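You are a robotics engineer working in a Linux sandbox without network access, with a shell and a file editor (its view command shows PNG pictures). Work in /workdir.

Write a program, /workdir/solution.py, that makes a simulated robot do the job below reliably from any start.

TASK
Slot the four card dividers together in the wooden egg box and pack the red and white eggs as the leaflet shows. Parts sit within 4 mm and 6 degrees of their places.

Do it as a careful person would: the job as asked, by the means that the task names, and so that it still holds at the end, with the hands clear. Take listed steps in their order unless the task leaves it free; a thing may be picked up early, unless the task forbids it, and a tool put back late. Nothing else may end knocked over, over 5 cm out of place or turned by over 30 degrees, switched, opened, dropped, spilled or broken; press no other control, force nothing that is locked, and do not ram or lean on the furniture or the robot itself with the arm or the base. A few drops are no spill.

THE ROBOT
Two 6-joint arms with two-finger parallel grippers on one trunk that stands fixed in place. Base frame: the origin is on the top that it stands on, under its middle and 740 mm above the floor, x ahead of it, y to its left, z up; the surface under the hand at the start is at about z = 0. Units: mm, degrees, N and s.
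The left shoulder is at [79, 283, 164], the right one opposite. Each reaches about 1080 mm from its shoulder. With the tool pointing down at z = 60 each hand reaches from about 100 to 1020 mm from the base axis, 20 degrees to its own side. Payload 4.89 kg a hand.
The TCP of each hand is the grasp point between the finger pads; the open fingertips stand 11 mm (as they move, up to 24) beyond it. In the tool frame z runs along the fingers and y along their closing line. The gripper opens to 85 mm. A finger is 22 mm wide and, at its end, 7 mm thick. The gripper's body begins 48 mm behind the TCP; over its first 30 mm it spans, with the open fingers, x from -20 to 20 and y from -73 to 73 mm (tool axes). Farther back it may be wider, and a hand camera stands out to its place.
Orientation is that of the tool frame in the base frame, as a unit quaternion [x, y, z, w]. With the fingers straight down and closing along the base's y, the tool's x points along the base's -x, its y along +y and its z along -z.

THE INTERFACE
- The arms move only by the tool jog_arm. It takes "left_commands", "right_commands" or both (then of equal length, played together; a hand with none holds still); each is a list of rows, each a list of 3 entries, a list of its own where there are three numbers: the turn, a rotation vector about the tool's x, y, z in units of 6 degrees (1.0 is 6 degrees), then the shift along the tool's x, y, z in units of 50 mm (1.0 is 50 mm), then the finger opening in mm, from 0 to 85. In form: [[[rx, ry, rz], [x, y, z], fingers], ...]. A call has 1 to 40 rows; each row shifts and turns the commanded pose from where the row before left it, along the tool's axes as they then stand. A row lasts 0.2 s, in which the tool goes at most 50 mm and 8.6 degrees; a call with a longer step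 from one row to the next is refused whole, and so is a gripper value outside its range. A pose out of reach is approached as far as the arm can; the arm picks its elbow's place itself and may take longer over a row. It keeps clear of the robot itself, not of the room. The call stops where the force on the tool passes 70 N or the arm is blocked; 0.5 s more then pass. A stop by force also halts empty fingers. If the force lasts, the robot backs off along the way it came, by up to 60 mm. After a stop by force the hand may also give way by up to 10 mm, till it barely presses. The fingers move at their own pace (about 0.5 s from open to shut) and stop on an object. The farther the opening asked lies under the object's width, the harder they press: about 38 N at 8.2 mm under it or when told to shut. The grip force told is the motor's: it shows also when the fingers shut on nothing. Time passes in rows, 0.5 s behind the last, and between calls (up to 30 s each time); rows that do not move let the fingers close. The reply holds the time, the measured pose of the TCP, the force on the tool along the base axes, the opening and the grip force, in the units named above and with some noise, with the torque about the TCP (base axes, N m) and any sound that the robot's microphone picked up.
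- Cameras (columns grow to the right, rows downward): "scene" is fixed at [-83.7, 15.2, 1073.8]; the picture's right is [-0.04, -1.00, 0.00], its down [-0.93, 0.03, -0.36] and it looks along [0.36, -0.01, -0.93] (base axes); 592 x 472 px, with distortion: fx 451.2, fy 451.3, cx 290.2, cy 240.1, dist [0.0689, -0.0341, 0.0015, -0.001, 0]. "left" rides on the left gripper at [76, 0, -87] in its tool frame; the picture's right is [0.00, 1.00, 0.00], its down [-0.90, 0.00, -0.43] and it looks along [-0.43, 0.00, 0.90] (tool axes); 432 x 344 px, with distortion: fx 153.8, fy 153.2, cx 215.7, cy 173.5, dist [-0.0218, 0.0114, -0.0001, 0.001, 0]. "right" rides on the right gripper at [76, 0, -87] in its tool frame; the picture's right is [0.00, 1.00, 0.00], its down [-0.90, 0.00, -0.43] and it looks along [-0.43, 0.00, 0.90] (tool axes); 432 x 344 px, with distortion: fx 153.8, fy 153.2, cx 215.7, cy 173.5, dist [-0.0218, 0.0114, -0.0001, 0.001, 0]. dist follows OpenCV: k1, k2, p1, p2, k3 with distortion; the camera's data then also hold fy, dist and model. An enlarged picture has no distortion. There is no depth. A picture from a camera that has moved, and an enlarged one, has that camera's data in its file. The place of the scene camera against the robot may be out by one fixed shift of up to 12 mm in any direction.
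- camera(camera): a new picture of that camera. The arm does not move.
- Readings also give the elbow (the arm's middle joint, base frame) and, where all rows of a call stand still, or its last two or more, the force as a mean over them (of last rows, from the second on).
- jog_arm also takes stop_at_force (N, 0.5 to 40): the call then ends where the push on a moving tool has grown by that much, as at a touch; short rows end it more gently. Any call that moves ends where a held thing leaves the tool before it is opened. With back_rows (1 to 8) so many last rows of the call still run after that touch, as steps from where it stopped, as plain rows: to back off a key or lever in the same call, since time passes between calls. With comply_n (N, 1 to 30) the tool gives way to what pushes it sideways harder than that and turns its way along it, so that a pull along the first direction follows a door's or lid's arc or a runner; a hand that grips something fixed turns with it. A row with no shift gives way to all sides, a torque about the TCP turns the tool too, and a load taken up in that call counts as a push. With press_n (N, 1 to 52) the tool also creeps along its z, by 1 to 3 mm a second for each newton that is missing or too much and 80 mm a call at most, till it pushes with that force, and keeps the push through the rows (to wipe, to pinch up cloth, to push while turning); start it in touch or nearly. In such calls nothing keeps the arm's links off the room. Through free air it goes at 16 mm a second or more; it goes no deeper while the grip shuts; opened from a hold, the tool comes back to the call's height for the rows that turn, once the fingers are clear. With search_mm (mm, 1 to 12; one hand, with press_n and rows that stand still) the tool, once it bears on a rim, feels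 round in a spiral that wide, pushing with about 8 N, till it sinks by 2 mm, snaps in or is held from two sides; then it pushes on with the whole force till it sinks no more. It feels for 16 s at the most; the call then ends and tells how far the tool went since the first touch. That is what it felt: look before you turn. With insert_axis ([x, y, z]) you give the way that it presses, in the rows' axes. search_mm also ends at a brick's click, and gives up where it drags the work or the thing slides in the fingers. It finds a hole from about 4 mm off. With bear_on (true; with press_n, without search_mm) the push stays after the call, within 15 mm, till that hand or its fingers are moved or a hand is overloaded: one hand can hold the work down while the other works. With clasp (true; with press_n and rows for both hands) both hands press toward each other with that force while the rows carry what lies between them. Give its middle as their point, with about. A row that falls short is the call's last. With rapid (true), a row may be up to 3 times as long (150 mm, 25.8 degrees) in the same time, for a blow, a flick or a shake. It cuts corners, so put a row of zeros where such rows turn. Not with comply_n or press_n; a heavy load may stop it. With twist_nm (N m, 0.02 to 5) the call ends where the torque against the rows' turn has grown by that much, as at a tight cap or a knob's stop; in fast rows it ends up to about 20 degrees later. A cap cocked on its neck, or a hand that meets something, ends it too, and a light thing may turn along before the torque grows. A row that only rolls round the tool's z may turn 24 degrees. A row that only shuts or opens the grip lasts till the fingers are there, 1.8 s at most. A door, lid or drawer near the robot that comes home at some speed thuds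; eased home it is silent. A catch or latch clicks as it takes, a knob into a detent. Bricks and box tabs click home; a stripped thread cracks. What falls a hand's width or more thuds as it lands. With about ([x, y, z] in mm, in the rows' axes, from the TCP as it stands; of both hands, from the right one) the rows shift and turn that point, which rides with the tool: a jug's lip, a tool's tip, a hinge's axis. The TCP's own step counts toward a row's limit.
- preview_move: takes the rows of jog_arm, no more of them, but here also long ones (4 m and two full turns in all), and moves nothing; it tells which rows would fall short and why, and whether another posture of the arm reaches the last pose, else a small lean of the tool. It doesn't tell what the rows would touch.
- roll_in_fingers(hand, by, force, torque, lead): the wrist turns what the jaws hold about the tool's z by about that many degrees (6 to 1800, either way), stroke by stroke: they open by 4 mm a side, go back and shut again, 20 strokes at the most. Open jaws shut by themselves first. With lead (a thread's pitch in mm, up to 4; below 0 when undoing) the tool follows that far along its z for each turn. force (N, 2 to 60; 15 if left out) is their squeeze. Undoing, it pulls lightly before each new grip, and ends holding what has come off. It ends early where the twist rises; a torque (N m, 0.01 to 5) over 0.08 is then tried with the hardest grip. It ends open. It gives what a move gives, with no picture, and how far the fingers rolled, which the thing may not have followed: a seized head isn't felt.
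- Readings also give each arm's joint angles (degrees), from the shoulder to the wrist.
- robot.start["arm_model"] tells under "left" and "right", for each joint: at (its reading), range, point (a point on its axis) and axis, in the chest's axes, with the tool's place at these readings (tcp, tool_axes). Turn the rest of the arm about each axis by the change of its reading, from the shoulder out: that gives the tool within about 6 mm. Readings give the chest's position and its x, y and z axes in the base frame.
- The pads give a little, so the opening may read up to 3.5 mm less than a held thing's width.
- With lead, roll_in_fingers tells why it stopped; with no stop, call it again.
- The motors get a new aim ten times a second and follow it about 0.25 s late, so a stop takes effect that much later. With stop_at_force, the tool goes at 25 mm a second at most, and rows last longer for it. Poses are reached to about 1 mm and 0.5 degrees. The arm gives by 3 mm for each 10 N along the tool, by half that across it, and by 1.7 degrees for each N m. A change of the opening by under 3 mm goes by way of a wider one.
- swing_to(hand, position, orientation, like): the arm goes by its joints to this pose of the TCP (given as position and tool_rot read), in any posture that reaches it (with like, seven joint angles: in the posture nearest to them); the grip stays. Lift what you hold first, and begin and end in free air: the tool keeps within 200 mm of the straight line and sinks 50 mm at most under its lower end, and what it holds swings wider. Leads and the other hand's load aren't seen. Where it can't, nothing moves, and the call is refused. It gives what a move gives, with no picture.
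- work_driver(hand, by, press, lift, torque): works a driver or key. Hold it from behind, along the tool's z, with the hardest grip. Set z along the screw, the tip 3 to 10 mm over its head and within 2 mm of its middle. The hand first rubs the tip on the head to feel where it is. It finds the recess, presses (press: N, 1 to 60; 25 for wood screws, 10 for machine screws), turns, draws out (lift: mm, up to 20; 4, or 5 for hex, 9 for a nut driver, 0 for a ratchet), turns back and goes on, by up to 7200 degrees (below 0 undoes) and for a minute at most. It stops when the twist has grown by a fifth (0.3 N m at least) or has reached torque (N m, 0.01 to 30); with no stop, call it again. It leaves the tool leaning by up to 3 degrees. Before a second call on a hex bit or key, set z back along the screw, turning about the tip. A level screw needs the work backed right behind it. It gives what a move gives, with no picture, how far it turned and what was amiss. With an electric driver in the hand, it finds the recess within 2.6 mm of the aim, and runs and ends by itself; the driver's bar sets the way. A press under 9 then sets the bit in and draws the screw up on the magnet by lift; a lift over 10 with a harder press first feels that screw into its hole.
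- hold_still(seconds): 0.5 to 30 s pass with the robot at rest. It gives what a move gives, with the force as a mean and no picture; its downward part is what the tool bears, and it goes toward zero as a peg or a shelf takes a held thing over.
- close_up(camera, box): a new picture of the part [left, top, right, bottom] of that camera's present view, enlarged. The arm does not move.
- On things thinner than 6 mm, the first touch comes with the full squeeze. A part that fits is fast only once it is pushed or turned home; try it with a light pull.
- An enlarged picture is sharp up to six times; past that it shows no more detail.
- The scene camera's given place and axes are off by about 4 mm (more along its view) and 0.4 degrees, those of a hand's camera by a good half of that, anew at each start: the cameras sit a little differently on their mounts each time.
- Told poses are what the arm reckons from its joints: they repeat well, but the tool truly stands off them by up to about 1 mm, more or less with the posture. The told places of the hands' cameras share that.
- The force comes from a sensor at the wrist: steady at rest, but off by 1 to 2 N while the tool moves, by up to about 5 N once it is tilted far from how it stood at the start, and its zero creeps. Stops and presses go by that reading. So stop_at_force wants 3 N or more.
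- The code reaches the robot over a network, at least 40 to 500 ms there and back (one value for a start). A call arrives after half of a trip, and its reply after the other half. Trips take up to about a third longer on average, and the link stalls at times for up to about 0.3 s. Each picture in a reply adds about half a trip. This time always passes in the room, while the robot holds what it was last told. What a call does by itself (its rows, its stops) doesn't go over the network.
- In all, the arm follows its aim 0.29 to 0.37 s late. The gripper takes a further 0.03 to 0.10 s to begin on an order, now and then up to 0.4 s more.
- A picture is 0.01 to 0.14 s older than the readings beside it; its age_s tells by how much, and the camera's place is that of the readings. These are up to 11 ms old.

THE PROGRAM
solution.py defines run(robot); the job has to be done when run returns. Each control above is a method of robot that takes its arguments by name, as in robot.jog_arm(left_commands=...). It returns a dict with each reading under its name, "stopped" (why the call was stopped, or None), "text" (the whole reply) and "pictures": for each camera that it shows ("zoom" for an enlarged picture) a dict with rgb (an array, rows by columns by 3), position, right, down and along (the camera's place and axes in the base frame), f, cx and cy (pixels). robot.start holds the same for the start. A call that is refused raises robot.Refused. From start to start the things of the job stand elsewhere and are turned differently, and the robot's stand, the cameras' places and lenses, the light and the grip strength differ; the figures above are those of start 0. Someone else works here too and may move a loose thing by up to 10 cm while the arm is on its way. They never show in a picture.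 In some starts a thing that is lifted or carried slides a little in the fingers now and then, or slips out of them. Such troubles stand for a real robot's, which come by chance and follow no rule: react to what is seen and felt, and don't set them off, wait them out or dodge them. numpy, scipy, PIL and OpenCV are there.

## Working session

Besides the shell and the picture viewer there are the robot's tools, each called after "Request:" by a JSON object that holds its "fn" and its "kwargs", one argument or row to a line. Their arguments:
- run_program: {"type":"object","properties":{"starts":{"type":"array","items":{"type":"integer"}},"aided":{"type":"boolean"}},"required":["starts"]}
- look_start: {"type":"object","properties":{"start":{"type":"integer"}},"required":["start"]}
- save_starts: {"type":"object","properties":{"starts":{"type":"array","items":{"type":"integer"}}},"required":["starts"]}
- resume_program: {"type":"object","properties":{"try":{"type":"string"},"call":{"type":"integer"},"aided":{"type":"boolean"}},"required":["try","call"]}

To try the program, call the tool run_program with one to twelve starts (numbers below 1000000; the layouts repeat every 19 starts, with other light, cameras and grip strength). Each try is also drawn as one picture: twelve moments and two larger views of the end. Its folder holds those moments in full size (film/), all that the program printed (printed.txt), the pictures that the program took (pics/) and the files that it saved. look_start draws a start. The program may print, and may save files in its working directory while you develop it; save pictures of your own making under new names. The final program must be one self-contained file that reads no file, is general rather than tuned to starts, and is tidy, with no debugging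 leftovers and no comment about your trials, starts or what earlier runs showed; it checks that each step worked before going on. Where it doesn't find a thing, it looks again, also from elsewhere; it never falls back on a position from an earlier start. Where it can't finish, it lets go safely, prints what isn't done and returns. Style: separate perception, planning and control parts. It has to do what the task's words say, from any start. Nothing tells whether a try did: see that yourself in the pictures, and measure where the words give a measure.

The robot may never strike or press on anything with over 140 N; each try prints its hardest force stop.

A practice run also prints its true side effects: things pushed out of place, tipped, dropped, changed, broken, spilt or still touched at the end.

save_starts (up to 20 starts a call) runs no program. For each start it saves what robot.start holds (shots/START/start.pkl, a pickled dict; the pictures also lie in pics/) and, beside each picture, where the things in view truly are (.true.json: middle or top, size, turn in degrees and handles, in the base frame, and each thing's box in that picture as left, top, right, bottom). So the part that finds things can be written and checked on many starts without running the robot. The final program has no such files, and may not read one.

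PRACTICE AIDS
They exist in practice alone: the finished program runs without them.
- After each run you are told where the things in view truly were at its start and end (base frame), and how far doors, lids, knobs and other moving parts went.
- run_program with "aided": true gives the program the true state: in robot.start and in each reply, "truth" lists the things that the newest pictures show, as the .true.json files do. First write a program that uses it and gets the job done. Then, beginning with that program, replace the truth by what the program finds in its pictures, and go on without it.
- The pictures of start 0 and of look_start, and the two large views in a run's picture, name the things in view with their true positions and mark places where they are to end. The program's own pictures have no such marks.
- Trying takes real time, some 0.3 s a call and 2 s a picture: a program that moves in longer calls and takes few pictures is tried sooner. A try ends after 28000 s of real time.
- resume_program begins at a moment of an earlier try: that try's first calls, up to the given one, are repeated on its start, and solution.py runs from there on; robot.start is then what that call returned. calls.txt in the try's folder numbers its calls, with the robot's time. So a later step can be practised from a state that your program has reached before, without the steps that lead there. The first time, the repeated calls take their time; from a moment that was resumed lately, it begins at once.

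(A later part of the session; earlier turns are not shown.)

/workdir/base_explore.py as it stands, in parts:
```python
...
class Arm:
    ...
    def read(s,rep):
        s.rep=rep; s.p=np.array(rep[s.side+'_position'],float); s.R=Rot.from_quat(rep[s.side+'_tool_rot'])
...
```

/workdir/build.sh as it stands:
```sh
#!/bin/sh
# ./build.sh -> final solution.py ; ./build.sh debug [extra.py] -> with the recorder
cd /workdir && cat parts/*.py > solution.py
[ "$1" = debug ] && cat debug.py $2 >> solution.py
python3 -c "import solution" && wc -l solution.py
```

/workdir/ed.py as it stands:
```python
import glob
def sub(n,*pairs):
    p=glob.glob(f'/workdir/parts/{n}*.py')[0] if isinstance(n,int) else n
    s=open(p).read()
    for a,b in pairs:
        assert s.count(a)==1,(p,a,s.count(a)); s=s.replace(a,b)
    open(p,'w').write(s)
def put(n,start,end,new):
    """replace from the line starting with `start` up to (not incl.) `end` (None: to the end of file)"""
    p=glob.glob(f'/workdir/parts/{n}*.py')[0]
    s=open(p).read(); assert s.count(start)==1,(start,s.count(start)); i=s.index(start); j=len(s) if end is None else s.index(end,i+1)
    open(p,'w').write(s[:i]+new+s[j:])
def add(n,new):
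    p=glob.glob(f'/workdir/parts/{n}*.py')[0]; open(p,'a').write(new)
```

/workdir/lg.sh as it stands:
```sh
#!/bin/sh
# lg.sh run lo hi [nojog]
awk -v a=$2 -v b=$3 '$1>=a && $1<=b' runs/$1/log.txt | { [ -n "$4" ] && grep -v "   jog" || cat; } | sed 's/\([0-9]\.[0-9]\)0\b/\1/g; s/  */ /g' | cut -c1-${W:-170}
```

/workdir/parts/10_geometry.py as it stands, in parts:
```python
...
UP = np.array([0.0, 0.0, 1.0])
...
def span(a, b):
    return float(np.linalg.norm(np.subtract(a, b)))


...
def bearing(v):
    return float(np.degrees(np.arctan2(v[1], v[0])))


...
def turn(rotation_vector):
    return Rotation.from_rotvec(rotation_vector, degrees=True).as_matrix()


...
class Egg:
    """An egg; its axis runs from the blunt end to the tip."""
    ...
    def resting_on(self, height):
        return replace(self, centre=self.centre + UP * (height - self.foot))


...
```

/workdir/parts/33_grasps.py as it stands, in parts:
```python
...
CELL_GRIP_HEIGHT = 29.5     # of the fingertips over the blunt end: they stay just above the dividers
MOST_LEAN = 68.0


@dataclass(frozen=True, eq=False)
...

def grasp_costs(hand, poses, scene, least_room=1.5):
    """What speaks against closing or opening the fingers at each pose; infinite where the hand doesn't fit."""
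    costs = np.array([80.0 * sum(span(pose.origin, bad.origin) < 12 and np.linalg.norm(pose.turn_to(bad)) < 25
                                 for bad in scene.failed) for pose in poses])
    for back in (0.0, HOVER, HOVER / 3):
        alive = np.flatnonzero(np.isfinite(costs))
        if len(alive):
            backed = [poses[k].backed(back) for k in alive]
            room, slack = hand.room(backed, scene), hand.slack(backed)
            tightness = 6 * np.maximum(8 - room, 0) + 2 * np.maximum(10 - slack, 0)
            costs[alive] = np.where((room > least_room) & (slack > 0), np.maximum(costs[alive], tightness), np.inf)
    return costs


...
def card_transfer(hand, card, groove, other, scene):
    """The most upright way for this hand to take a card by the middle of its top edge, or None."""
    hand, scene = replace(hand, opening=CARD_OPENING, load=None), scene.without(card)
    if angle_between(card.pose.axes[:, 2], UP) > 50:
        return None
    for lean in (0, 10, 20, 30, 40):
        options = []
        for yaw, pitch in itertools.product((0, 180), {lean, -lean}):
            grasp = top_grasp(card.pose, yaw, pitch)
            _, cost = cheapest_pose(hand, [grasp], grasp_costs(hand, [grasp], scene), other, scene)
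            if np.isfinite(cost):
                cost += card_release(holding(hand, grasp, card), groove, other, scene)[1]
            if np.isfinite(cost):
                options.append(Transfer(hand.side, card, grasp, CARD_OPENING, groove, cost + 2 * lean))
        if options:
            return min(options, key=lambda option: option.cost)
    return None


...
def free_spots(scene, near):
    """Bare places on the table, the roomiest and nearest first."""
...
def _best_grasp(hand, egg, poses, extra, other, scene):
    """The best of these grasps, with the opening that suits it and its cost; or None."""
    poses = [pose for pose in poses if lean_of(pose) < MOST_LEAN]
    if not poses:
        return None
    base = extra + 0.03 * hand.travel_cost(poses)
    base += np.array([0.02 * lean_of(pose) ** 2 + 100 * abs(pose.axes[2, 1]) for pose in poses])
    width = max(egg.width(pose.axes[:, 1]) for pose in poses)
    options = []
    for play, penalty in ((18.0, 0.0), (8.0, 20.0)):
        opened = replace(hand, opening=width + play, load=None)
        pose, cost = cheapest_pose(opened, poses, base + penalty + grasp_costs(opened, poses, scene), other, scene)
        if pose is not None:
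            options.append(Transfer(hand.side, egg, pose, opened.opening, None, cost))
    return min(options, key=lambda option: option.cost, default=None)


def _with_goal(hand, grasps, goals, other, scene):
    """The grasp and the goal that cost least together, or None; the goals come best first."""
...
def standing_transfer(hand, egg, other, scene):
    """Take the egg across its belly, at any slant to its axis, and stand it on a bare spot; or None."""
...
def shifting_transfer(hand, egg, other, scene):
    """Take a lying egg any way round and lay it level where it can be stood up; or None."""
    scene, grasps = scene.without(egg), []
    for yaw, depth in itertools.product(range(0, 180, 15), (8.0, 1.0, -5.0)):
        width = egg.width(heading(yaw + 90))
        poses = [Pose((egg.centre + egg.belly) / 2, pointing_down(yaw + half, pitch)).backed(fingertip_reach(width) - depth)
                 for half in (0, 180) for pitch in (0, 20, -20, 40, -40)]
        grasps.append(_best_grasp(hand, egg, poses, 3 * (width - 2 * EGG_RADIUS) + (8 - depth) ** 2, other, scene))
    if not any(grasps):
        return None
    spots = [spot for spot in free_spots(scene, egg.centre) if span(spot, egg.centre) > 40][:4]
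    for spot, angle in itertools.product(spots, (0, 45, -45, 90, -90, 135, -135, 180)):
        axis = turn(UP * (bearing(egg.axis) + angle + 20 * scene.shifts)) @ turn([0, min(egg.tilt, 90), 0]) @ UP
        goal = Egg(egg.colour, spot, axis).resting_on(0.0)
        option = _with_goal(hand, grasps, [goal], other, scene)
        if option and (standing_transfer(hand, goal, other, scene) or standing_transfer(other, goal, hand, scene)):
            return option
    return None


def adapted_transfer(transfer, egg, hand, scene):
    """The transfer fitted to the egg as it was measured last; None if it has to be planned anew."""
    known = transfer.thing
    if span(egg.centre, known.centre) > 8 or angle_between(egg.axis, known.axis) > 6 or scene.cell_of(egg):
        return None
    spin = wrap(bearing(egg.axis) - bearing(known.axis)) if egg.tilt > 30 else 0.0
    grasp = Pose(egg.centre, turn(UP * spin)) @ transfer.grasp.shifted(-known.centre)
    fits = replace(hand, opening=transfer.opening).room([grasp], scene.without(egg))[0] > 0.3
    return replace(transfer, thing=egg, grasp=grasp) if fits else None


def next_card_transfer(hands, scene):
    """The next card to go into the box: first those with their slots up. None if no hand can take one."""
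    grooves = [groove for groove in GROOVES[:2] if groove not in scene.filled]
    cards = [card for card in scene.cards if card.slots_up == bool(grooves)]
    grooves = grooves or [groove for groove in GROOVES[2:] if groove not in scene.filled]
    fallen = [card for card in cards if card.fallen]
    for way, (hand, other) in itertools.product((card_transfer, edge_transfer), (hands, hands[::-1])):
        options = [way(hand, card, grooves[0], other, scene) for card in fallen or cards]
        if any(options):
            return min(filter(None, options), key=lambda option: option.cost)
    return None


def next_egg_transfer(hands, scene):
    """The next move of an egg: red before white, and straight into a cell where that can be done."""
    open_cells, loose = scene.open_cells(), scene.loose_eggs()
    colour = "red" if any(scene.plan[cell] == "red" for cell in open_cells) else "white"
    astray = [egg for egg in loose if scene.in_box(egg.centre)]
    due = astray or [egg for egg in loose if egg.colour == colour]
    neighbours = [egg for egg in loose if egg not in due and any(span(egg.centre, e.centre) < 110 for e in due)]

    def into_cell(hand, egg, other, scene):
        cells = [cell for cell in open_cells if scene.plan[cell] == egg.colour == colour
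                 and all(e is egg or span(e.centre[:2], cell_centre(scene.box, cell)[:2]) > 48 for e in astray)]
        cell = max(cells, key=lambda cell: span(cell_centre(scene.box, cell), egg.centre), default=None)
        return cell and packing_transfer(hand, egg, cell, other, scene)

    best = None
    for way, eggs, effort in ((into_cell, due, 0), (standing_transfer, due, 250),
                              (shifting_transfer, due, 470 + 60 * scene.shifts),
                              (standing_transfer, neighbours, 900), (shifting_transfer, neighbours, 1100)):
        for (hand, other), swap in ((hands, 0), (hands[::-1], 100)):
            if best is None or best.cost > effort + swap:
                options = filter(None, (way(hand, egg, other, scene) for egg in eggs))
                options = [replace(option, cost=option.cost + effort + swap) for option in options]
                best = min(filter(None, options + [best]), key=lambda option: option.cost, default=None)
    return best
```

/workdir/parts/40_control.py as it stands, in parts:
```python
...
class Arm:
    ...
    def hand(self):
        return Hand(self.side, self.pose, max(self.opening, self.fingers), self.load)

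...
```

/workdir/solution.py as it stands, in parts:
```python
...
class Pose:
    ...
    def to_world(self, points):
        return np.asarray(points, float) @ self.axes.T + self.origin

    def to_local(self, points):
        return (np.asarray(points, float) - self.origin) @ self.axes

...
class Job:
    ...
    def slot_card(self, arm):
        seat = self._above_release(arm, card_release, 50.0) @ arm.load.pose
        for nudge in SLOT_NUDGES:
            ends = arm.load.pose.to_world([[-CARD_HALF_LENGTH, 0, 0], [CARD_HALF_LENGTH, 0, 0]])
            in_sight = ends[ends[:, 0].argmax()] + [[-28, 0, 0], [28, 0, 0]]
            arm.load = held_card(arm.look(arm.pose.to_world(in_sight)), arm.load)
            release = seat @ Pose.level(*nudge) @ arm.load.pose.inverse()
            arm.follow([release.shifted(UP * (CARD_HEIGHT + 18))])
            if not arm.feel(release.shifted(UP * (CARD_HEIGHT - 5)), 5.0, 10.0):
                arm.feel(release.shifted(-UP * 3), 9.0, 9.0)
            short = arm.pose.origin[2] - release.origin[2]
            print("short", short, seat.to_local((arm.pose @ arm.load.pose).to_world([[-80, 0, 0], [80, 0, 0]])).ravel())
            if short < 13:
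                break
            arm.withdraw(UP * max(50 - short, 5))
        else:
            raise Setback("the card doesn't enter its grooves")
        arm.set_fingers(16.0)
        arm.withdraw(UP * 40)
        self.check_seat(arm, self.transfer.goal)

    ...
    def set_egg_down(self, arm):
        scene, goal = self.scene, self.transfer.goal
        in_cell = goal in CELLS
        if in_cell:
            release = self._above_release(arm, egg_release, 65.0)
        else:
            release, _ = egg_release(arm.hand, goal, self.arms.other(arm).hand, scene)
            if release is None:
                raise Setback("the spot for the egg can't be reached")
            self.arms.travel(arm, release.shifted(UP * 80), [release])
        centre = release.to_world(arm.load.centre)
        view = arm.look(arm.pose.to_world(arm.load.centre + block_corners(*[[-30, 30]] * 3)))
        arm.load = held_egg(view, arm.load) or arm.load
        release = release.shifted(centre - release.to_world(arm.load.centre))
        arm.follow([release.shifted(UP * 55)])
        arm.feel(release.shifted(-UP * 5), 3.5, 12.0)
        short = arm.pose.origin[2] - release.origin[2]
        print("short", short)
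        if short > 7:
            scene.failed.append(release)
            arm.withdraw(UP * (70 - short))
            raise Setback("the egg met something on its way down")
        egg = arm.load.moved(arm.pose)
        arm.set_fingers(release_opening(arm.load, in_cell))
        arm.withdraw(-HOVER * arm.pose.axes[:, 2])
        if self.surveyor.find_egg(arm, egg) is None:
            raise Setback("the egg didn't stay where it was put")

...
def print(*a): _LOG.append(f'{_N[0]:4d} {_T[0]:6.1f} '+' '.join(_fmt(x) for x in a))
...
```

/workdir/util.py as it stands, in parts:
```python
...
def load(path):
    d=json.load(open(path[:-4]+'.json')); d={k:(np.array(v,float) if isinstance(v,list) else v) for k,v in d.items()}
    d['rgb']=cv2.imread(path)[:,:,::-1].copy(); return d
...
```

```bash
cd /workdir && cp t1.py t2.py && cat > t1.py <<'EOF'
from ed import *
put(33,"    spots = [spot for spot in free_spots(scene, egg.centre) if","def adapted_transfer",'''    spots = [spot for spot in free_spots(scene, egg.centre) if span(spot, egg.centre) > 40][:4]
    tilts = sorted({min(egg.tilt, 90), min(egg.tilt, 115)})
    best = None
    for count, (tilt, angle, spot) in enumerate(itertools.product(tilts, (0, 45, -45, 90, -90, 135, -135, 180), spots)):
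        goal = Egg(egg.colour, spot, turn(UP * (bearing(egg.axis) + angle)) @ turn([0, tilt, 0]) @ UP).resting_on(0.0)
        option = _with_goal(hand, grasps, [goal], other, scene)
        sequel = option and (standing_transfer(hand, goal, other, scene) or standing_transfer(other, goal, hand, scene))
        if sequel:
            cost = option.cost + max(sequel.cost - EASY_STANDING, 0) + HAND_SWAP * (sequel.side != hand.side)
            best = cheapest([best, replace(option, cost=cost)])
        if best and best.cost < 50 + 8 * count:
            break
    return best


''')
sub(33,("MOST_LEAN = 68.0\n","MOST_LEAN = 68.0\nEASY_STANDING, HAND_SWAP = 130.0, 100.0     # costs: of standing an egg up in the open, and of changing hands\n"),
("def grasp_costs(",'''def cheapest(transfers):
    return min(filter(None, transfers), key=lambda transfer: transfer.cost, default=None)


def grasp_costs('''),
("""        if options:
            return min(options, key=lambda option: option.cost)
""","""        if options:
            return cheapest(options)
"""),
("    return min(options, key=lambda option: option.cost, default=None)\n","    return cheapest(options)\n"),
("            return min(filter(None, options), key=lambda option: option.cost)\n","            return cheapest(options)\n"),
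("(hands[::-1], 100)","(hands[::-1], HAND_SWAP)"),
("""                options = filter(None, (way(hand, egg, other, scene) for egg in eggs))
                options = [replace(option, cost=option.cost + effort + swap) for option in options]
                best = min(filter(None, options + [best]), key=lambda option: option.cost, default=None)
""","""                option = cheapest(way(hand, egg, other, scene) for egg in eggs)
                best = cheapest([best, option and replace(option, cost=option.cost + effort + swap)])
"""))
EOF
python3 t1.py && sed -i "s/out.append(f'{k} {_fmt(r)}.*/out.append(f'{k} t{r.thing.tilt:.0f} {r.side[0]} c{r.cost:.0f} t{r.goal.tilt:.0f} => '+(f'{n.side[0]} l{lean_of(n.grasp):.0f} {_fmt(n.goal)} c{n.cost:.0f}' if n else 'None')+f' {t:.0f}s')/" t2.py && time python3 t2.py | sed 's/  */ /g'
```

```text
2
('014_20', 419) t114 r c7 t114 => r l0 W[ 455. -245. 20.4] t90 b1 c525 3s
('014_25', 212) t93 r c14 t93 => r l20 R[ 440. -350. 20.4] t90 b106 c486 5s
('014_25', 264) t117 r c25 t115 => r l20 R[ 485. -455. 20.4] t90 b-80 c507 2s
('014_26', 239) t96 r c9 t96 => r l0 R[ 500. -275. 20.4] t90 b94 c480 2s
('014_27', 324) t115 r c14 t115 => r l0 W[ 515. -320. 20.4] t90 b19 c478 3s
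('014_28', 226) t93 r c23 t93 => r l0 R[ 515. -215. 20.4] t90 b-156 c493 2s
('014_28', 242) t118 r c7 t115 => r l0 R[ 530. -275. 20.4] t90 b-105 c476 2s
('014_30', 228) t94 r c15 t94 => r l0 R[ 125. -110. 20.4] t90 b6 c476 3s
('014_30', 246) t91 r c344 t0 => r l0 R[ 590. -410. 20.4] t90 b95 c472 3s
('014_30', 401) t90 r c270 t0 => r l0 W[ 500. -305. 20.5] t90 b-78 c475 2s
('014_30', 407) t91 r c288 t0 => r l0 W[ 500. -305. 20.4] t90 b-77 c474 2s
('014_32', 249) t94 r c5 t94 => r l0 R[ 515. -320. 20.4] t90 b-96 c475 2s
('014_32', 371) t115 r c7 t115 => r l0 W[ 500. -245. 20.4] t90 b119 c479 1s
('014_33', 319) t116 r c251 t0 => r l20 R[ 125. -125. 20.4] t90 b90 c483 2s
('014_33', 386) t95 r c6 t95 => r l0 W[470. 175. 20.4] t90 b112 c479 4s
('014_33', 402) t87 r c356 t0 => r l0 W[470. 175. 20.6] t87 b112 c479 5s
('014_35', 242) t117 r c5 t115 => r l0 R[ 455. -245. 20.4] t90 b-55 c475 2s
('014_35', 258) t119 r c2 t115 => r l0 R[ 455. -305. 20.4] t90 b-56 c474 2s
('018_40', 295) t91 r c5 t91 => r l0 W[ 500. -185. 20.4] t90 b-5 c475 3s
('018_43', 243) t82 l c187 t0 => r l0 R[ 515. -515. 21.1] t82 b173 c490 2s
('018_43', 250) t118 r c8 t115 => r l0 R[ 515. -515. 20.4] t90 b-117 c478 2s
('018_43', 268) t120 r c2 t115 => r l0 R[ 575. -515. 20.4] t90 b-118 c474 2s
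('018_43', 864) t113 r c7 t113 => r l0 W[ 515. -515. 20.4] t90 b-102 c478 2s
('018_47', 229) t93 r c23 t93 => r l0 R[ 515. -215. 20.4] t90 b-157 c493 2s
('018_47', 363) t91 l c345 t0 => r l20 W[ 500. -230. 20.4] t90 b-129 c485 3s
('018_50', 235) t116 r c6 t115 => r l0 R[ 545. -410. 20.4] t90 b44 c482 8s
('018_50', 251) t114 r c435 t0 => r l0 R[ 545. -470. 20.4] t90 b-46 c475 5s
('018_50', 284) t96 r c44 t96 => r l0 R[ 545. -410. 20.4] t90 b92 c516 3s
('018_50', 300) t91 l c362 t0 => r l0 R[ 545. -410. 20.4] t90 b136 c480 5s
('018_51', 222) t93 r c322 t0 => r l0 R[ 515. -320. 20.4] t90 b-96 c475 2s
('018_52', 293) t93 r c4 t93 => r l0 W[470. 175. 20.4] t90 b113 c477 4s
('018_52', 309) t88 r c357 t0 => r l0 W[470. 175. 20.6] t88 b114 c479 5s
('018_52', 345) t114 r c8 t114 => r l0 W[ 530. -425. 20.4] t90 b-88 c516 1s
('018_56', 305) t90 r c342 t0 => l l42 W[ 125. -125. 29.] t0 c443 1s
real	1m24.629s
user	2m45.268s
sys	0m0.296s
```

```bash
cd /workdir && cat > t1.py <<'EOF'
from ed import *
sub(50,('''            print("short", short, seat.to_local((arm.pose @ arm.load.pose).to_world([[-80, 0, 0], [80, 0, 0]])).ravel())\n''',''),
('''        print("short", short)\n''',''))
EOF
python3 t1.py; ./build.sh; awk 'length>120{print FILENAME": "FNR": "length}' parts/*.py; python3 - <<'EOF'
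import re,ast
s=open('/workdir/solution.py').read(); t=ast.parse(s)
names=set()
for n in ast.walk(t):
    if isinstance(n,(ast.FunctionDef,ast.ClassDef)): names.add(n.name)
    if isinstance(n,ast.Name) and isinstance(n.ctx,ast.Store): names.add(n.id)
    if isinstance(n,ast.arg): names.add(n.arg)
print([n for n in names if len(re.findall(r'\b'+n+r'\b',s))<2])
for f in ast.walk(t):
    if isinstance(f,ast.FunctionDef):
        loads={n.id for n in ast.walk(f) if isinstance(n,ast.Name) and isinstance(n.ctx,ast.Load)}
        st={n.id for n in ast.walk(f) if isinstance(n,ast.Name) and isinstance(n.ctx,ast.Store)}|{a.arg for a in f.args.args}
        u=st-loads-{'_','self'}
        if u: print(f.name,u)
EOF
./build.sh debug
```

```text
2549 solution.py
parts/22_cards.py: 73: 123
parts/22_cards.py: 118: 125
parts/22_cards.py: 136: 121
parts/22_cards.py: 201: 122
parts/22_cards.py: 214: 125
parts/31_scene.py: 181: 126
parts/33_grasps.py: 291: 123
parts/33_grasps.py: 304: 124
parts/50_job.py: 118: 121
parts/50_job.py: 138: 124
parts/50_job.py: 347: 121
['__getitem__', 'brightness', 'run', '__iter__', '__matmul__', 'GROOVE_END']
2622 solution.py
```

Request:
{"fn": "run_program", "kwargs": {
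  "starts": [43,47,48,50,52,58,60,61,63,64,65,68]
}}

```text
start 43: the program ran to its end; ended at 739 s after 474 calls; force stops 0; side effects: none; picture: runs/019_start43/film.png
truly, at the start (base frame, mm): 
truly, at the end (base frame, mm): 
 167  225.6 Looking again: an egg isn't where it was.
 474  739.1 The dividers are slotted and the eggs packed. cpu 62 wall 905

start 47: the program ran to its end; ended at 603 s after 406 calls; force stops 0; side effects: none; picture: runs/019_start47/film.png
truly, at the start (base frame, mm): 
truly, at the end (base frame, mm): wooden egg box middle [285.0, 80.0, 21.0], turned -92.0 degrees; card divider middle [259.0, 81.0, 28.0], turned -92.0 degrees; card divider middle [285.0, 54.0, 28.0], turned 178.0 degrees; card divider middle [311.0, 79.0, 28.0], turned -92.0 degrees; card divider middle [286.0, 106.0, 28.0], turned 178.0 degrees; red salted egg middle [335.0, 27.0, 43.0], turned -38.0 degrees; red salted egg middle [235.0, 133.0, 43.0], turned 151.0 degrees; red salted egg middle [285.0, 79.0, 43.0], turned -43.0 degrees; red salted egg middle [338.0, 131.0, 43.0], turned -27.0 degrees; red salted egg middle [232.0, 30.0, 43.0], turned -151.0 degrees; white boiled egg middle [336.0, 77.0, 43.0], turned 128.0 degrees; white boiled egg middle [285.0, 130.0, 43.0], turned 61.0 degrees; white boiled egg middle [283.0, 29.0, 43.0], turned 62.0 degrees; white boiled egg middle [235.0, 82.0, 43.0], turned -47.0 degrees; yellow t-shirt middle [343.0, -437.0, 32.0], its own corners (two of the hem, then the upper outer ends) [[347.0, -516.0, 1.0], [339.0, -444.0, 1.0], [441.0, -388.0, 1.0], [266.0, -492.0, 1.0]], the middle of its top edge [365.0, -353.0, 5.0], 21% lying open; egg leaflet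 middle [610.0, 162.0, 133.0], turned -88.0 degrees
 321  478.6 !! (stopped in row 11 (right hand): the held thing left the tool; the commanded pose is now the measured one)
 321  478.6 Looking again: the right hand has lost what it held.
 406  603.2 The dividers are slotted and the eggs packed. cpu 47 wall 741

start 48: the program ran to its end; ended at 973 s after 537 calls; force stops 0; side effects: none; picture: runs/019_start48/film.png
truly, at the start (base frame, mm): 
truly, at the end (base frame, mm): wooden egg box middle [209.0, -5.0, 21.0], turned 58.0 degrees; card divider middle [187.0, 8.0, 28.0], turned -122.0 degrees; card divider middle [223.0, 17.0, 28.0], turned -32.0 degrees; card divider middle [231.0, -19.0, 28.0], turned -122.0 degrees; card divider middle [196.0, -27.0, 28.0], turned 148.0 degrees; red salted egg middle [207.0, -4.0, 43.0], turned 177.0 degrees; red salted egg middle [280.0, 12.0, 43.0], turned 1.0 degrees; red salted egg middle [225.0, -75.0, 43.0], turned 48.0 degrees; red salted egg middle [193.0, 66.0, 43.0], turned 132.0 degrees; red salted egg middle [139.0, -22.0, 43.0], turned -104.0 degrees; white boiled egg middle [181.0, -49.0, 43.0], turned -87.0 degrees; white boiled egg middle [165.0, 20.0, 43.0], turned -120.0 degrees; white boiled egg middle [234.0, 39.0, 43.0], turned 19.0 degrees; white boiled egg middle [254.0, -34.0, 43.0], turned 155.0 degrees; yellow t-shirt middle [293.0, -537.0, 32.0], its own corners (two of the hem, then the upper outer ends) [[298.0, -616.0, 1.0], [289.0, -544.0, 1.0], [391.0, -487.0, 1.0], [216.0, -592.0, 1.0]], the middle of its top edge [315.0, -453.0, 5.0], 21% lying open
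 244  451.1 Looking again: the left hand has lost what it held.
 246  452.7 !! (stopped in row 1 (left hand): the held thing left the tool; the commanded pose is now the measured one)
 368  612.3 !! (stopped in row 9 (left hand): the held thing left the tool; the commanded pose is now the measured one)
 368  612.3 Looking again: the left hand has lost what it held.
 537  972.8 The dividers are slotted and the eggs packed. cpu 104 wall 1129

start 50: the program ran to its end; ended at 796 s after 461 calls; force stops 0; side effects: none; picture: runs/019_start50/film.png
truly, at the start (base frame, mm): wooden egg box middle [302.0, 90.0, 21.0], turned -90.0 degrees; card divider middle [244.0, 317.0, 22.0], turned -76.0 degrees; card divider middle [285.0, 327.0, 22.0], turned -76.0 degrees; card divider middle [326.0, 337.0, 22.0], turned -76.0 degrees; card divider middle [367.0, 346.0, 22.0], turned -76.0 degrees; red salted egg middle [171.0, -78.0, 29.0], turned -21.0 degrees; red salted egg middle [246.0, -326.0, 29.0], turned -94.0 degrees; red salted egg middle [164.0, 35.0, 29.0], turned 53.0 degrees; red salted egg middle [481.0, -219.0, 21.0], turned 73.0 degrees; red salted egg middle [418.0, -11.0, 20.0], turned -179.0 degrees; white boiled egg middle [540.0, -136.0, 29.0], turned -36.0 degrees; white boiled egg middle [447.0, 28.0, 29.0], turned 82.0 degrees; white boiled egg middle [162.0, -148.0, 29.0], turned 83.0 degrees; white boiled egg middle [563.0, -293.0, 29.0], turned -26.0 degrees; egg leaflet middle [608.0, 189.0, 133.0], turned -94.0 degrees; yellow t-shirt middle [343.0, -437.0, 32.0], its own corners (two of the hem, then the upper outer ends) [[347.0, -516.0, 1.0], [339.0, -444.0, 1.0], [441.0, -388.0, 1.0], [266.0, -492.0, 1.0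]], the middle of its top edge [365.0, -353.0, 5.0], 21% lying open
truly, at the end (base frame, mm): wooden egg box middle [302.0, 90.0, 21.0], turned -90.0 degrees; card divider middle [277.0, 90.0, 28.0], turned -90.0 degrees; card divider middle [303.0, 64.0, 28.0], turned -180.0 degrees; card divider middle [328.0, 90.0, 28.0], turned -90.0 degrees; card divider middle [303.0, 116.0, 28.0], turned 180.0 degrees; red salted egg middle [354.0, 142.0, 43.0], turned 51.0 degrees; red salted egg middle [251.0, 142.0, 43.0], turned 4.0 degrees; red salted egg middle [303.0, 90.0, 43.0], turned 32.0 degrees; red salted egg middle [248.0, 41.0, 43.0], turned -109.0 degrees; red salted egg middle [352.0, 39.0, 43.0], turned -142.0 degrees; white boiled egg middle [301.0, 40.0, 43.0], turned -79.0 degrees; white boiled egg middle [250.0, 90.0, 43.0], turned 112.0 degrees; white boiled egg middle [300.0, 140.0, 43.0], turned 134.0 degrees; white boiled egg middle [351.0, 88.0, 43.0], turned 9.0 degrees; egg leaflet middle [608.0, 189.0, 133.0], turned -94.0 degrees; yellow t-shirt middle [343.0, -437.0, 32.0], its own corners (two of the hem, then the upper outer ends) [[347.0, -516.0, 1.0], [339.0, -444.0, 1.0], [441.0, -388.0, 1.0], [266.0, -492.0, 1.0]], the middle of its top edge [365.0, -353.0, 5.0], 21% lying open
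 181  283.1 !! (stopped in row 9 (right hand): the held thing left the tool; the commanded pose is now the measured one)
 181  283.1 Looking again: the right hand has lost what it held.
 461  796.0 The dividers are slotted and the eggs packed. cpu 74 wall 938

start 52: the program ran to its end; ended at 706 s after 456 calls; force stops 0; side effects: none; picture: runs/019_start52/film.png
truly, at the start (base frame, mm): 
truly, at the end (base frame, mm): wooden egg box middle [289.0, 20.0, 21.0], turned -86.0 degrees; card divider middle [263.0, 18.0, 28.0], turned -86.0 degrees; card divider middle [290.0, -6.0, 28.0], turned -176.0 degrees; card divider middle [315.0, 21.0, 28.0], turned -86.0 degrees; card divider middle [287.0, 45.0, 28.0], turned -176.0 degrees; red salted egg middle [235.0, 68.0, 43.0], turned -152.0 degrees; red salted egg middle [336.0, 74.0, 43.0], turned -172.0 degrees; red salted egg middle [343.0, -27.0, 43.0], turned -111.0 degrees; red salted egg middle [239.0, -36.0, 43.0], turned -79.0 degrees; red salted egg middle [288.0, 17.0, 43.0], turned 144.0 degrees; white boiled egg middle [291.0, -33.0, 43.0], turned 106.0 degrees; white boiled egg middle [237.0, 17.0, 43.0], turned 3.0 degrees; white boiled egg middle [285.0, 71.0, 43.0], turned -158.0 degrees; white boiled egg middle [340.0, 22.0, 43.0], turned -173.0 degrees; yellow t-shirt middle [341.0, -537.0, 29.0], its own corners (two of the hem, then the upper outer ends) [[347.0, -616.0, 1.0], [339.0, -544.0, 1.0], [441.0, -488.0, 1.0], [266.0, -592.0, 1.0]], the middle of its top edge [365.0, -453.0, 5.0], 20% lying open
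 243  346.3 Looking again: an egg isn't where it was.
 456  705.5 The dividers are slotted and the eggs packed. cpu 55 wall 866

start 58: the program ran to its end; ended at 946 s after 532 calls; force stops 0; side effects: none; picture: runs/019_start58/film.png
truly, at the start (base frame, mm): wooden egg box middle [252.0, 40.0, 21.0], turned -90.0 degrees; card divider middle [187.0, 287.0, 22.0], turned -75.0 degrees; card divider middle [227.0, 298.0, 22.0], turned -75.0 degrees; card divider middle [268.0, 308.0, 22.0], turned -75.0 degrees; card divider middle [309.0, 319.0, 22.0], turned -75.0 degrees; red salted egg middle [422.0, 24.0, 29.0], turned -2.0 degrees; red salted egg middle [106.0, -142.0, 29.0], turned -134.0 degrees; red salted egg middle [44.0, -258.0, 23.0], turned -9.0 degrees; red salted egg middle [413.0, -132.0, 29.0], turned -127.0 degrees; red salted egg middle [449.0, -243.0, 29.0], turned 93.0 degrees; white boiled egg middle [103.0, -214.0, 29.0], turned 8.0 degrees; white boiled egg middle [118.0, 11.0, 29.0], turned -30.0 degrees; white boiled egg middle [431.0, -204.0, 21.0], turned -89.0 degrees; white boiled egg middle [338.0, -84.0, 29.0], turned -93.0 degrees; egg leaflet middle [567.0, 67.0, 133.0], turned -89.0 degrees; yellow t-shirt middle [293.0, -487.0, 32.0], its own corners (two of the hem, then the upper outer ends) [[298.0, -566.0, 1.0], [289.0, -494.0, 1.0], [391.0, -437.0, 1.0], [216.0, -542.0, 1.0]], the middle of its top edge [315.0, -403.0, 5.0], 21% lying open
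truly, at the end (base frame, mm): wooden egg box middle [297.0, 58.0, 21.0], turned -90.0 degrees; card divider middle [272.0, 59.0, 28.0], turned -90.0 degrees; card divider middle [298.0, 32.0, 28.0], turned 180.0 degrees; card divider middle [323.0, 58.0, 28.0], turned -90.0 degrees; card divider middle [298.0, 85.0, 28.0], turned 180.0 degrees; red salted egg middle [298.0, 58.0, 43.0], turned -23.0 degrees; red salted egg middle [348.0, 108.0, 43.0], turned -63.0 degrees; red salted egg middle [350.0, 6.0, 43.0], turned 118.0 degrees; red salted egg middle [246.0, 6.0, 43.0], turned -120.0 degrees; red salted egg middle [246.0, 110.0, 43.0], turned -89.0 degrees; white boiled egg middle [244.0, 59.0, 43.0], turned -40.0 degrees; white boiled egg middle [349.0, 59.0, 43.0], turned -72.0 degrees; white boiled egg middle [298.0, 6.0, 43.0], turned 51.0 degrees; white boiled egg middle [298.0, 110.0, 43.0], turned -10.0 degrees; yellow t-shirt middle [293.0, -487.0, 32.0], its own corners (two of the hem, then the upper outer ends) [[298.0, -566.0, 1.0], [289.0, -494.0, 1.0], [391.0, -437.0, 1.0], [216.0, -542.0, 1.0]], the middle of its top edge [315.0, -403.0, 5.0], 21% lying open
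 100  160.7 Looking again: the left hand has lost what it held.
 102  162.5 !! (stopped in row 1 (left hand): the held thing left the tool; the commanded pose is now the measured one)
 221  349.9 !! (stopped in row 1 (left hand): the held thing left the tool; the commanded pose is now the measured one)
 221  349.9 Looking again: the left hand has lost what it held.
 294  478.4 Looking again: an egg isn't where it was.
 532  945.5 The dividers are slotted and the eggs packed. cpu 73 wall 1090

start 60: the program ran to its end; ended at 529 s after 355 calls; force stops 0; side effects: none; picture: runs/019_start60/film.png
truly, at the start (base frame, mm): 
truly, at the end (base frame, mm): 
 355  529.1 The dividers are slotted and the eggs packed. cpu 39 wall 632

start 61: the program ran to its end; ended at 468 s after 331 calls; force stops 0; side effects: none; picture: runs/019_start61/film.png
truly, at the start (base frame, mm): wooden egg box middle [355.0, 93.0, 21.0], turned -111.0 degrees; card divider middle [233.0, 338.0, 22.0], turned -91.0 degrees; card divider middle [275.0, 337.0, 22.0], turned -91.0 degrees; card divider middle [317.0, 336.0, 22.0], turned -91.0 degrees; card divider middle [359.0, 336.0, 22.0], turned -91.0 degrees; red salted egg middle [143.0, 127.0, 29.0], turned 68.0 degrees; red salted egg middle [119.0, 38.0, 29.0], turned -118.0 degrees; red salted egg middle [136.0, -289.0, 29.0], turned 112.0 degrees; red salted egg middle [113.0, -94.0, 29.0], turned -116.0 degrees; red salted egg middle [451.0, -107.0, 29.0], turned -134.0 degrees; white boiled egg middle [144.0, -176.0, 29.0], turned 138.0 degrees; white boiled egg middle [280.0, -290.0, 29.0], turned -52.0 degrees; white boiled egg middle [344.0, -111.0, 33.0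], turned -111.0 degrees; white boiled egg middle [460.0, -259.0, 29.0], turned -17.0 degrees; egg leaflet middle [612.0, 18.0, 133.0], turned -86.0 degrees; pulp egg tray middle [312.0, -155.0, 8.0], turned -90.0 degrees
truly, at the end (base frame, mm): wooden egg box middle [355.0, 93.0, 21.0], turned -111.0 degrees; card divider middle [331.0, 103.0, 28.0], turned -111.0 degrees; card divider middle [346.0, 69.0, 28.0], turned 159.0 degrees; card divider middle [380.0, 84.0, 28.0], turned -111.0 degrees; card divider middle [365.0, 117.0, 28.0], turned 159.0 degrees; red salted egg middle [421.0, 122.0, 43.0], turned -30.0 degrees; red salted egg middle [384.0, 27.0, 43.0], turned -174.0 degrees; red salted egg middle [289.0, 65.0, 43.0], turned 45.0 degrees; red salted egg middle [356.0, 94.0, 43.0], turned -165.0 degrees; red salted egg middle [326.0, 159.0, 43.0], turned -61.0 degrees; white boiled egg middle [401.0, 74.0, 43.0], turned 119.0 degrees; white boiled egg middle [336.0, 44.0, 43.0], turned 82.0 degrees; white boiled egg middle [375.0, 139.0, 43.0], turned -67.0 degrees; white boiled egg middle [307.0, 113.0, 43.0], turned 75.0 degrees; yellow t-shirt middle [343.0, -437.0, 32.0], its own corners (two of the hem, then the upper outer ends) [[347.0, -516.0, 1.0], [339.0, -444.0, 1.0], [441.0, -388.0, 1.0], [266.0, -492.0, 1.0]], the middle of its top edge [365.0, -353.0, 5.0], 21% lying open
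 331  467.6 The dividers are slotted and the eggs packed. cpu 35 wall 561

start 63: the program ran to its end; ended at 780 s after 478 calls; force stops 0; side effects: none; picture: runs/019_start63/film.png
truly, at the start (base frame, mm): wooden egg box middle [333.0, 68.0, 21.0], turned 172.0 degrees; card divider middle [189.0, 275.0, 22.0], turned -90.0 degrees; card divider middle [231.0, 275.0, 22.0], turned -90.0 degrees; card divider middle [273.0, 275.0, 22.0], turned -90.0 degrees; card divider middle [315.0, 275.0, 22.0], turned -90.0 degrees; red salted egg middle [59.0, -200.0, 20.0], turned -162.0 degrees; red salted egg middle [218.0, -389.0, 21.0], turned 128.0 degrees; red salted egg middle [72.0, -127.0, 29.0], turned -114.0 degrees; red salted egg middle [102.0, -23.0, 29.0], turned 16.0 degrees; red salted egg middle [302.0, -73.0, 29.0], turned -103.0 degrees; white boiled egg middle [308.0, -356.0, 29.0], turned 170.0 degrees; white boiled egg middle [115.0, -246.0, 20.0], turned -5.0 degrees; white boiled egg middle [435.0, -225.0, 29.0], turned -17.0 degrees; white boiled egg middle [417.0, -106.0, 29.0], turned -41.0 degrees; egg leaflet middle [569.0, 36.0, 133.0], turned -90.0 degrees; yellow t-shirt middle [293.0, -487.0, 32.0], its own corners (two of the hem, then the upper outer ends) [[298.0, -566.0, 1.0], [289.0, -494.0, 1.0], [391.0, -437.0, 1.0], [216.0, -542.0, 1.0]], the middle of its top edge [315.0, -403.0, 5.0], 21% lying open
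truly, at the end (base frame, mm): 
 159  217.6 Looking again: an egg isn't where it was.
 478  779.6 The dividers are slotted and the eggs packed. cpu 70 wall 962

start 64: the program ran to its end; ended at 630 s after 386 calls; force stops 0; side effects: none; picture: runs/019_start64/film.png
truly, at the start (base frame, mm): 
truly, at the end (base frame, mm): wooden egg box middle [285.0, 113.0, 21.0], turned -87.0 degrees; card divider middle [259.0, 111.0, 28.0], turned -87.0 degrees; card divider middle [286.0, 87.0, 28.0], turned -177.0 degrees; card divider middle [311.0, 114.0, 28.0], turned -87.0 degrees; card divider middle [283.0, 139.0, 28.0], turned -177.0 degrees; red salted egg middle [231.0, 161.0, 43.0], turned -11.0 degrees; red salted egg middle [333.0, 167.0, 43.0], turned -101.0 degrees; red salted egg middle [340.0, 64.0, 43.0], turned -133.0 degrees; red salted egg middle [235.0, 59.0, 43.0], turned 37.0 degrees; red salted egg middle [284.0, 113.0, 43.0], turned -96.0 degrees; white boiled egg middle [336.0, 115.0, 43.0], turned 21.0 degrees; white boiled egg middle [281.0, 163.0, 43.0], turned -175.0 degrees; white boiled egg middle [232.0, 110.0, 43.0], turned 84.0 degrees; white boiled egg middle [287.0, 61.0, 43.0], turned 12.0 degrees; yellow t-shirt middle [343.0, -437.0, 32.0], its own corners (two of the hem, then the upper outer ends) [[347.0, -516.0, 1.0], [339.0, -444.0, 1.0], [441.0, -388.0, 1.0], [266.0, -492.0, 1.0]], the middle of its top edge [365.0, -353.0, 5.0], 21% lying open; divider block middle [299.0, 338.0, 8.0], turned -85.0 degrees
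 348  579.5 !! (stopped in row 16 (right hand): the held thing left the tool; the commanded pose is now the measured one)
 349  580.6 Looking again: the right hand has lost what it held.
 386  630.2 The dividers are slotted and the eggs packed. cpu 43 wall 715

start 65: the program ran to its end; ended at 620 s after 352 calls; force stops 0; side effects: none; picture: runs/019_start65/film.png
truly, at the start (base frame, mm): 
truly, at the end (base frame, mm): 
 352  620.1 The dividers are slotted and the eggs packed. cpu 38 wall 689

start 68: the program ran to its end; ended at 609 s after 400 calls; force stops 0; side effects: none; picture: runs/019_start68/film.png
truly, at the start (base frame, mm): wooden egg box middle [301.0, 102.0, 21.0], turned -87.0 degrees; card divider middle [241.0, 340.0, 22.0], turned -97.0 degrees; card divider middle [282.0, 335.0, 22.0], turned -97.0 degrees; card divider middle [324.0, 330.0, 22.0], turned -97.0 degrees; card divider middle [366.0, 324.0, 22.0], turned -97.0 degrees; red salted egg middle [154.0, -152.0, 29.0], turned 112.0 degrees; red salted egg middle [248.0, -137.0, 33.0], turned 91.0 degrees; red salted egg middle [463.0, -70.0, 20.0], turned 98.0 degrees; red salted egg middle [123.0, -13.0, 29.0], turned 14.0 degrees; red salted egg middle [126.0, 162.0, 29.0], turned -95.0 degrees; white boiled egg middle [184.0, -278.0, 29.0], turned -4.0 degrees; white boiled egg middle [313.0, -287.0, 29.0], turned -76.0 degrees; white boiled egg middle [387.0, -300.0, 29.0], turned 174.0 degrees; white boiled egg middle [526.0, -263.0, 29.0], turned -111.0 degrees; egg leaflet middle [598.0, 36.0, 133.0], turned -92.0 degrees; pulp egg tray middle [318.0, -135.0, 8.0], turned -89.0 degrees
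truly, at the end (base frame, mm): wooden egg box middle [301.0, 102.0, 21.0], turned -87.0 degrees; card divider middle [275.0, 101.0, 28.0], turned -87.0 degrees; card divider middle [303.0, 76.0, 28.0], turned -177.0 degrees; card divider middle [327.0, 103.0, 28.0], turned -87.0 degrees; card divider middle [300.0, 128.0, 28.0], turned -177.0 degrees; red salted egg middle [350.0, 156.0, 43.0], turned -168.0 degrees; red salted egg middle [247.0, 150.0, 43.0], turned -114.0 degrees; red salted egg middle [251.0, 48.0, 43.0], turned 31.0 degrees; red salted egg middle [355.0, 53.0, 43.0], turned 180.0 degrees; red salted egg middle [301.0, 103.0, 43.0], turned -85.0 degrees; white boiled egg middle [304.0, 50.0, 43.0], turned 81.0 degrees; white boiled egg middle [353.0, 103.0, 43.0], turned -71.0 degrees; white boiled egg middle [250.0, 98.0, 43.0], turned -94.0 degrees; white boiled egg middle [297.0, 153.0, 43.0], turned 19.0 degrees; yellow t-shirt middle [343.0, -437.0, 32.0], its own corners (two of the hem, then the upper outer ends) [[347.0, -516.0, 1.0], [339.0, -444.0, 1.0], [441.0, -388.0, 1.0], [266.0, -492.0, 1.0]], the middle of its top edge [365.0, -353.0, 5.0], 21% lying open; divider block middle [304.0, 332.0, 8.0], turned -97.0 degrees
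 214  310.7 !! (stopped in row 5 (left hand): the held thing left the tool; the commanded pose is now the measured one)
 214  310.7 Looking again: the left hand has lost what it held.
 229  332.6 !! (stopped in row 5 (left hand): the held thing left the tool; the commanded pose is now the measured one)
 229  332.6 Looking again: the left hand has lost what it held.
 365  562.6 !! (stopped in row 5 (right hand): the held thing left the tool; the commanded pose is now the measured one)
 365  562.6 Looking again: the right hand has lost what it held.
 400  609.4 The dividers are slotted and the eggs packed. cpu 50 wall 699
```

```bash
cd /workdir; W=150 ./lg.sh 019_start58 0 300 n | grep -E "fit_box|search_box|Looking|# (slot|pass|take_card|drag)|measure_fallen" | awk '{k=$3 $5 $6; if (k!=p) print; p=k}' | cut -c1-130 | sed -n '12,48p'; echo; W=150 ./lg.sh 019_start68 200 245 | grep -vE "search_box|=> None|survey" | cut -c1-140
```

```text
 42 72.5 fit_box => <[251.1 41.5 -0.9] y-89.9>
 45 77.4 search_box => <[251.7 41. 0. ] y1.0>
 72 105.2 # take_card
 80 124.5 # slot_card left
 83 129.2 fit_box => <[251.9 39.8 0.4] y-90.1>
 92 146.1 fit_box => <[252.4 40. 0.2] y-90.1>
 92 146.1 # take_card
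 100 160.7 Looking again: the left hand has lost what it held.
 106 168.9 search_box => <[252.4 40. 0. ] y1.0>
 130 200.1 measure_fallen_card => None
 135 209.6 search_box => <[357.4 39.3 0. ] y1.0>
 155 235.4 measure_fallen_card => card<[277.5 39. 44.1] y90.2>U c[277.6 39. 30.1] pitch0 top1
 155 235.4 # take_card
 167 269.0 search_box => <[295.2 57.9 0. ] y-1.0>
 172 274.7 search_box => <[297.7 57.9 0. ] y1.0>
 191 295.9 measure_fallen_card => card<[186.4 287.4 40. ] y104.9>U c[186.5 287.6 26. ] pitch1 top1
 191 295.9 # take_card
 199 312.8 # slot_card left
 202 317.2 fit_box => <[297.7 57.8 0. ] y-90.1>
 211 333.4 fit_box => <[297.8 58.3 0.8] y-90.1>
 211 333.4 # take_card
 219 348.2 # slot_card left
 221 349.9 Looking again: the left hand has lost what it held.
 224 355.3 search_box => <[295.2 55.8 0. ] y-1.0>
 227 359.4 search_box => <[295.3 58.3 0. ] y-1.0>
 245 382.8 measure_fallen_card => card<[308.6 318.5 39.4] y104.7>D c[308.4 318.6 25.4] pitch0 top1
 245 382.8 # take_card
 253 398.1 # slot_card left
 256 403.6 fit_box => <[298. 58.2 0.6] y-90.2>
 265 420.0 fit_box => <[297.4 58.2 -0.1] y-90.2>
 265 420.0 # take_card
 274 443.0 # slot_card left
 277 448.8 fit_box => <[297.2 58. 0.5] y-90.1>
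 286 465.2 fit_box => <[297.4 58.1 0.1] y-90.2>
 294 478.4 Looking again: an egg isn't where it was.
 297 483.2 search_box => <[297.4 58.1 0. ] y1.0>

 200 284.5 jog r 3 (354.8, 52.9, 121.8) F (-0.1, 0.1, -0.2) M (-0.01, -0.01, 0.0) 41.2 20.3 
 201 288.9 jog r 22 3.5 (355.1, 53.0, 66.5) F (0.2, 0.5, 0.3) M (-0.06, 0.01, 0.0) 41.2 20.5 STOP
 202 290.1 jog r 1 (355.1, 53.0, 66.5) F (0.1, 0.4, 0.2) M (-0.06, 0.02, 0.0) 50.0 0.0 
 203 292.2 jog r 7 (354.7, 53.0, 121.3) F (0.3, 0.0, -0.1) M (0.0, 0.06, 0.0) 50.0 0.1 
 204 292.2 measure_egg R[355.7 52.7 42.8] t3 b-40 13.83 => R[355. 53.1 43.7] t0
 204 292.2 # take_egg
 204 292.2 next_egg_transfer => left R[125.4 163.3 29. ] t0 g<[130. 159.3 53.6] y138.9 l16> o62 -> (0, 0) c179 [1.2s]
 206 298.4 jog r 18 (451.3, -469.8, 429.2) F (0.1, 0.4, -0.2) M (-0.07, 0.03, -0.01) 50.0 0.0 
 208 302.4 jog l 15 (140.7, 149.5, 107.0) F (0.4, 0.1, 0.3) M (-0.01, 0.06, 0.01) 62.8 0.1 
 209 302.4 measure_egg R[125.4 163.3 29. ] t0 0.0 => R[125.6 162.5 29.6] t0
 210 304.1 jog l 2 (139.1, 150.4, 97.6) F (0.4, -0.3, 0.7) M (0.04, 0.03, 0.0) 62.8 0.0 
 211 307.0 jog l 11 6.0 (129.9, 158.6, 54.3) F (0.2, -0.2, 0.6) M (0.03, -0.01, -0.02) 62.8 0.0 
 212 308.2 jog l 1 (130.1, 158.4, 55.9) F (0.3, 0.3, 4.7) M (0.0, 0.04, 0.0) 40.0 15.0 
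 213 309.2 jog l 1 (130.1, 158.4, 55.9) F (0.1, 0.3, 4.6) M (0.01, 0.03, 0.0) 40.0 15.5 
 214 310.7 jog l 5 (130.0, 158.7, 65.5) F (0.5, 0.1, 0.7) M (-0.01, 0.05, 0.01) 34.8 0.0 STOP
 214 310.7 !! (stopped in row 5 (left hand): the held thing left the tool; the commanded pose is now the measured one)
 214 310.7 Looking again: the left hand has lost what it held.
 216 314.9 jog l 16 (449.6, 339.6, 430.3) F (-0.4, -0.3, 0.2) M (0.08, -0.05, 0.0) 34.8 0.1 
 218 318.0 jog r 11 (340.2, -170.1, 440.1) F (0.1, -0.3, 0.1) M (0.04, 0.02, -0.02) 50.0 0.1 
 220 318.0 measure_egg R[124. 162. 26.] t0 0.0 => R[124.4 164. 28.8] t0
 221 318.0 # take_egg
 221 318.0 next_egg_transfer => left R[124.4 164. 28.8] t0 g<[128.4 159.5 53.4] y131.6 l16> o62 -> (0, 0) c179 [1.2s]
 223 324.5 jog l 15 (138.3, 148.8, 106.5) F (0.4, 0.2, 0.9) M (-0.02, 0.05, 0.02) 62.8 0.0 
 224 324.5 measure_egg R[124.4 164. 28.8] t0 0.0 => R[125.1 163.2 29.8] t0
 225 326.1 jog l 2 (137.0, 149.2, 97.6) F (0.3, -0.2, 0.8) M (0.03, 0.01, 0.01) 62.8 0.0 
 226 329.1 jog l 11 6.0 (129.6, 158.9, 54.5) F (0.2, 0.1, 0.8) M (-0.02, 0.02, -0.01) 62.8 0.0 
 227 330.2 jog l 1 (129.7, 158.8, 55.3) F (0.8, 0.0, 3.0) M (0.02, 0.04, -0.01) 40.0 15.3 
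 228 331.2 jog l 1 (129.7, 158.8, 55.3) F (0.7, 0.1, 3.1) M (-0.01, 0.03, 0.0) 40.0 15.4 
 229 332.6 jog l 5 (129.2, 158.4, 64.3) F (0.1, 0.0, 0.5) M (0.02, 0.01, -0.01) 34.8 0.1 STOP
 229 332.6 !! (stopped in row 5 (left hand): the held thing left the tool; the commanded pose is now the measured one)
 229 332.6 Looking again: the left hand has lost what it held.
 231 336.8 jog l 16 (448.9, 340.9, 429.9) F (-0.6, -0.2, 0.0) M (0.03, -0.11, 0.01) 34.8 0.1 
 233 336.8 measure_egg R[124. 165. 26.] t0 0.0 => R[124. 165.6 29. ] t0
 236 336.8 # take_egg
 236 336.8 next_egg_transfer => left R[124. 165.6 29. ] t0 g<[127.9 161.1 53.6] y131.3 l16> o62 -> (0, 0) c179 [1.2s]
 238 344.0 jog l 15 (137.4, 150.6, 105.7) F (0.3, 0.1, 0.9) M (0.01, 0.04, 0.01) 62.8 0.0 
 239 344.0 measure_egg R[124. 165.6 29. ] t0 0.0 => R[124.5 164.7 29.6] t0
 240 345.7 jog l 2 (136.3, 151.5, 97.6) F (0.1, 0.2, 0.8) M (-0.01, -0.02, -0.01) 62.8 0.0 
 241 348.6 jog l 11 6.0 (128.1, 160.5, 54.1) F (0.1, 0.4, 0.6) M (-0.05, -0.01, 0.0) 62.8 0.0 
 242 349.8 jog l 1 (128.2, 160.4, 54.4) F (0.1, 0.2, 1.6) M (-0.02, -0.01, 0.01) 40.4 17.1 
 243 350.8 jog l 1 (128.1, 160.4, 54.4) F (0.3, 0.3, 1.5) M (-0.03, 0.01, 0.01) 40.4 16.9 
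 244 352.5 jog l 5 (128.1, 160.4, 68.9) F (0.3, -0.1, -0.7) M (0.05, 0.07, 0.0) 40.4 16.5 
 244 352.5 # set_egg_down left
```

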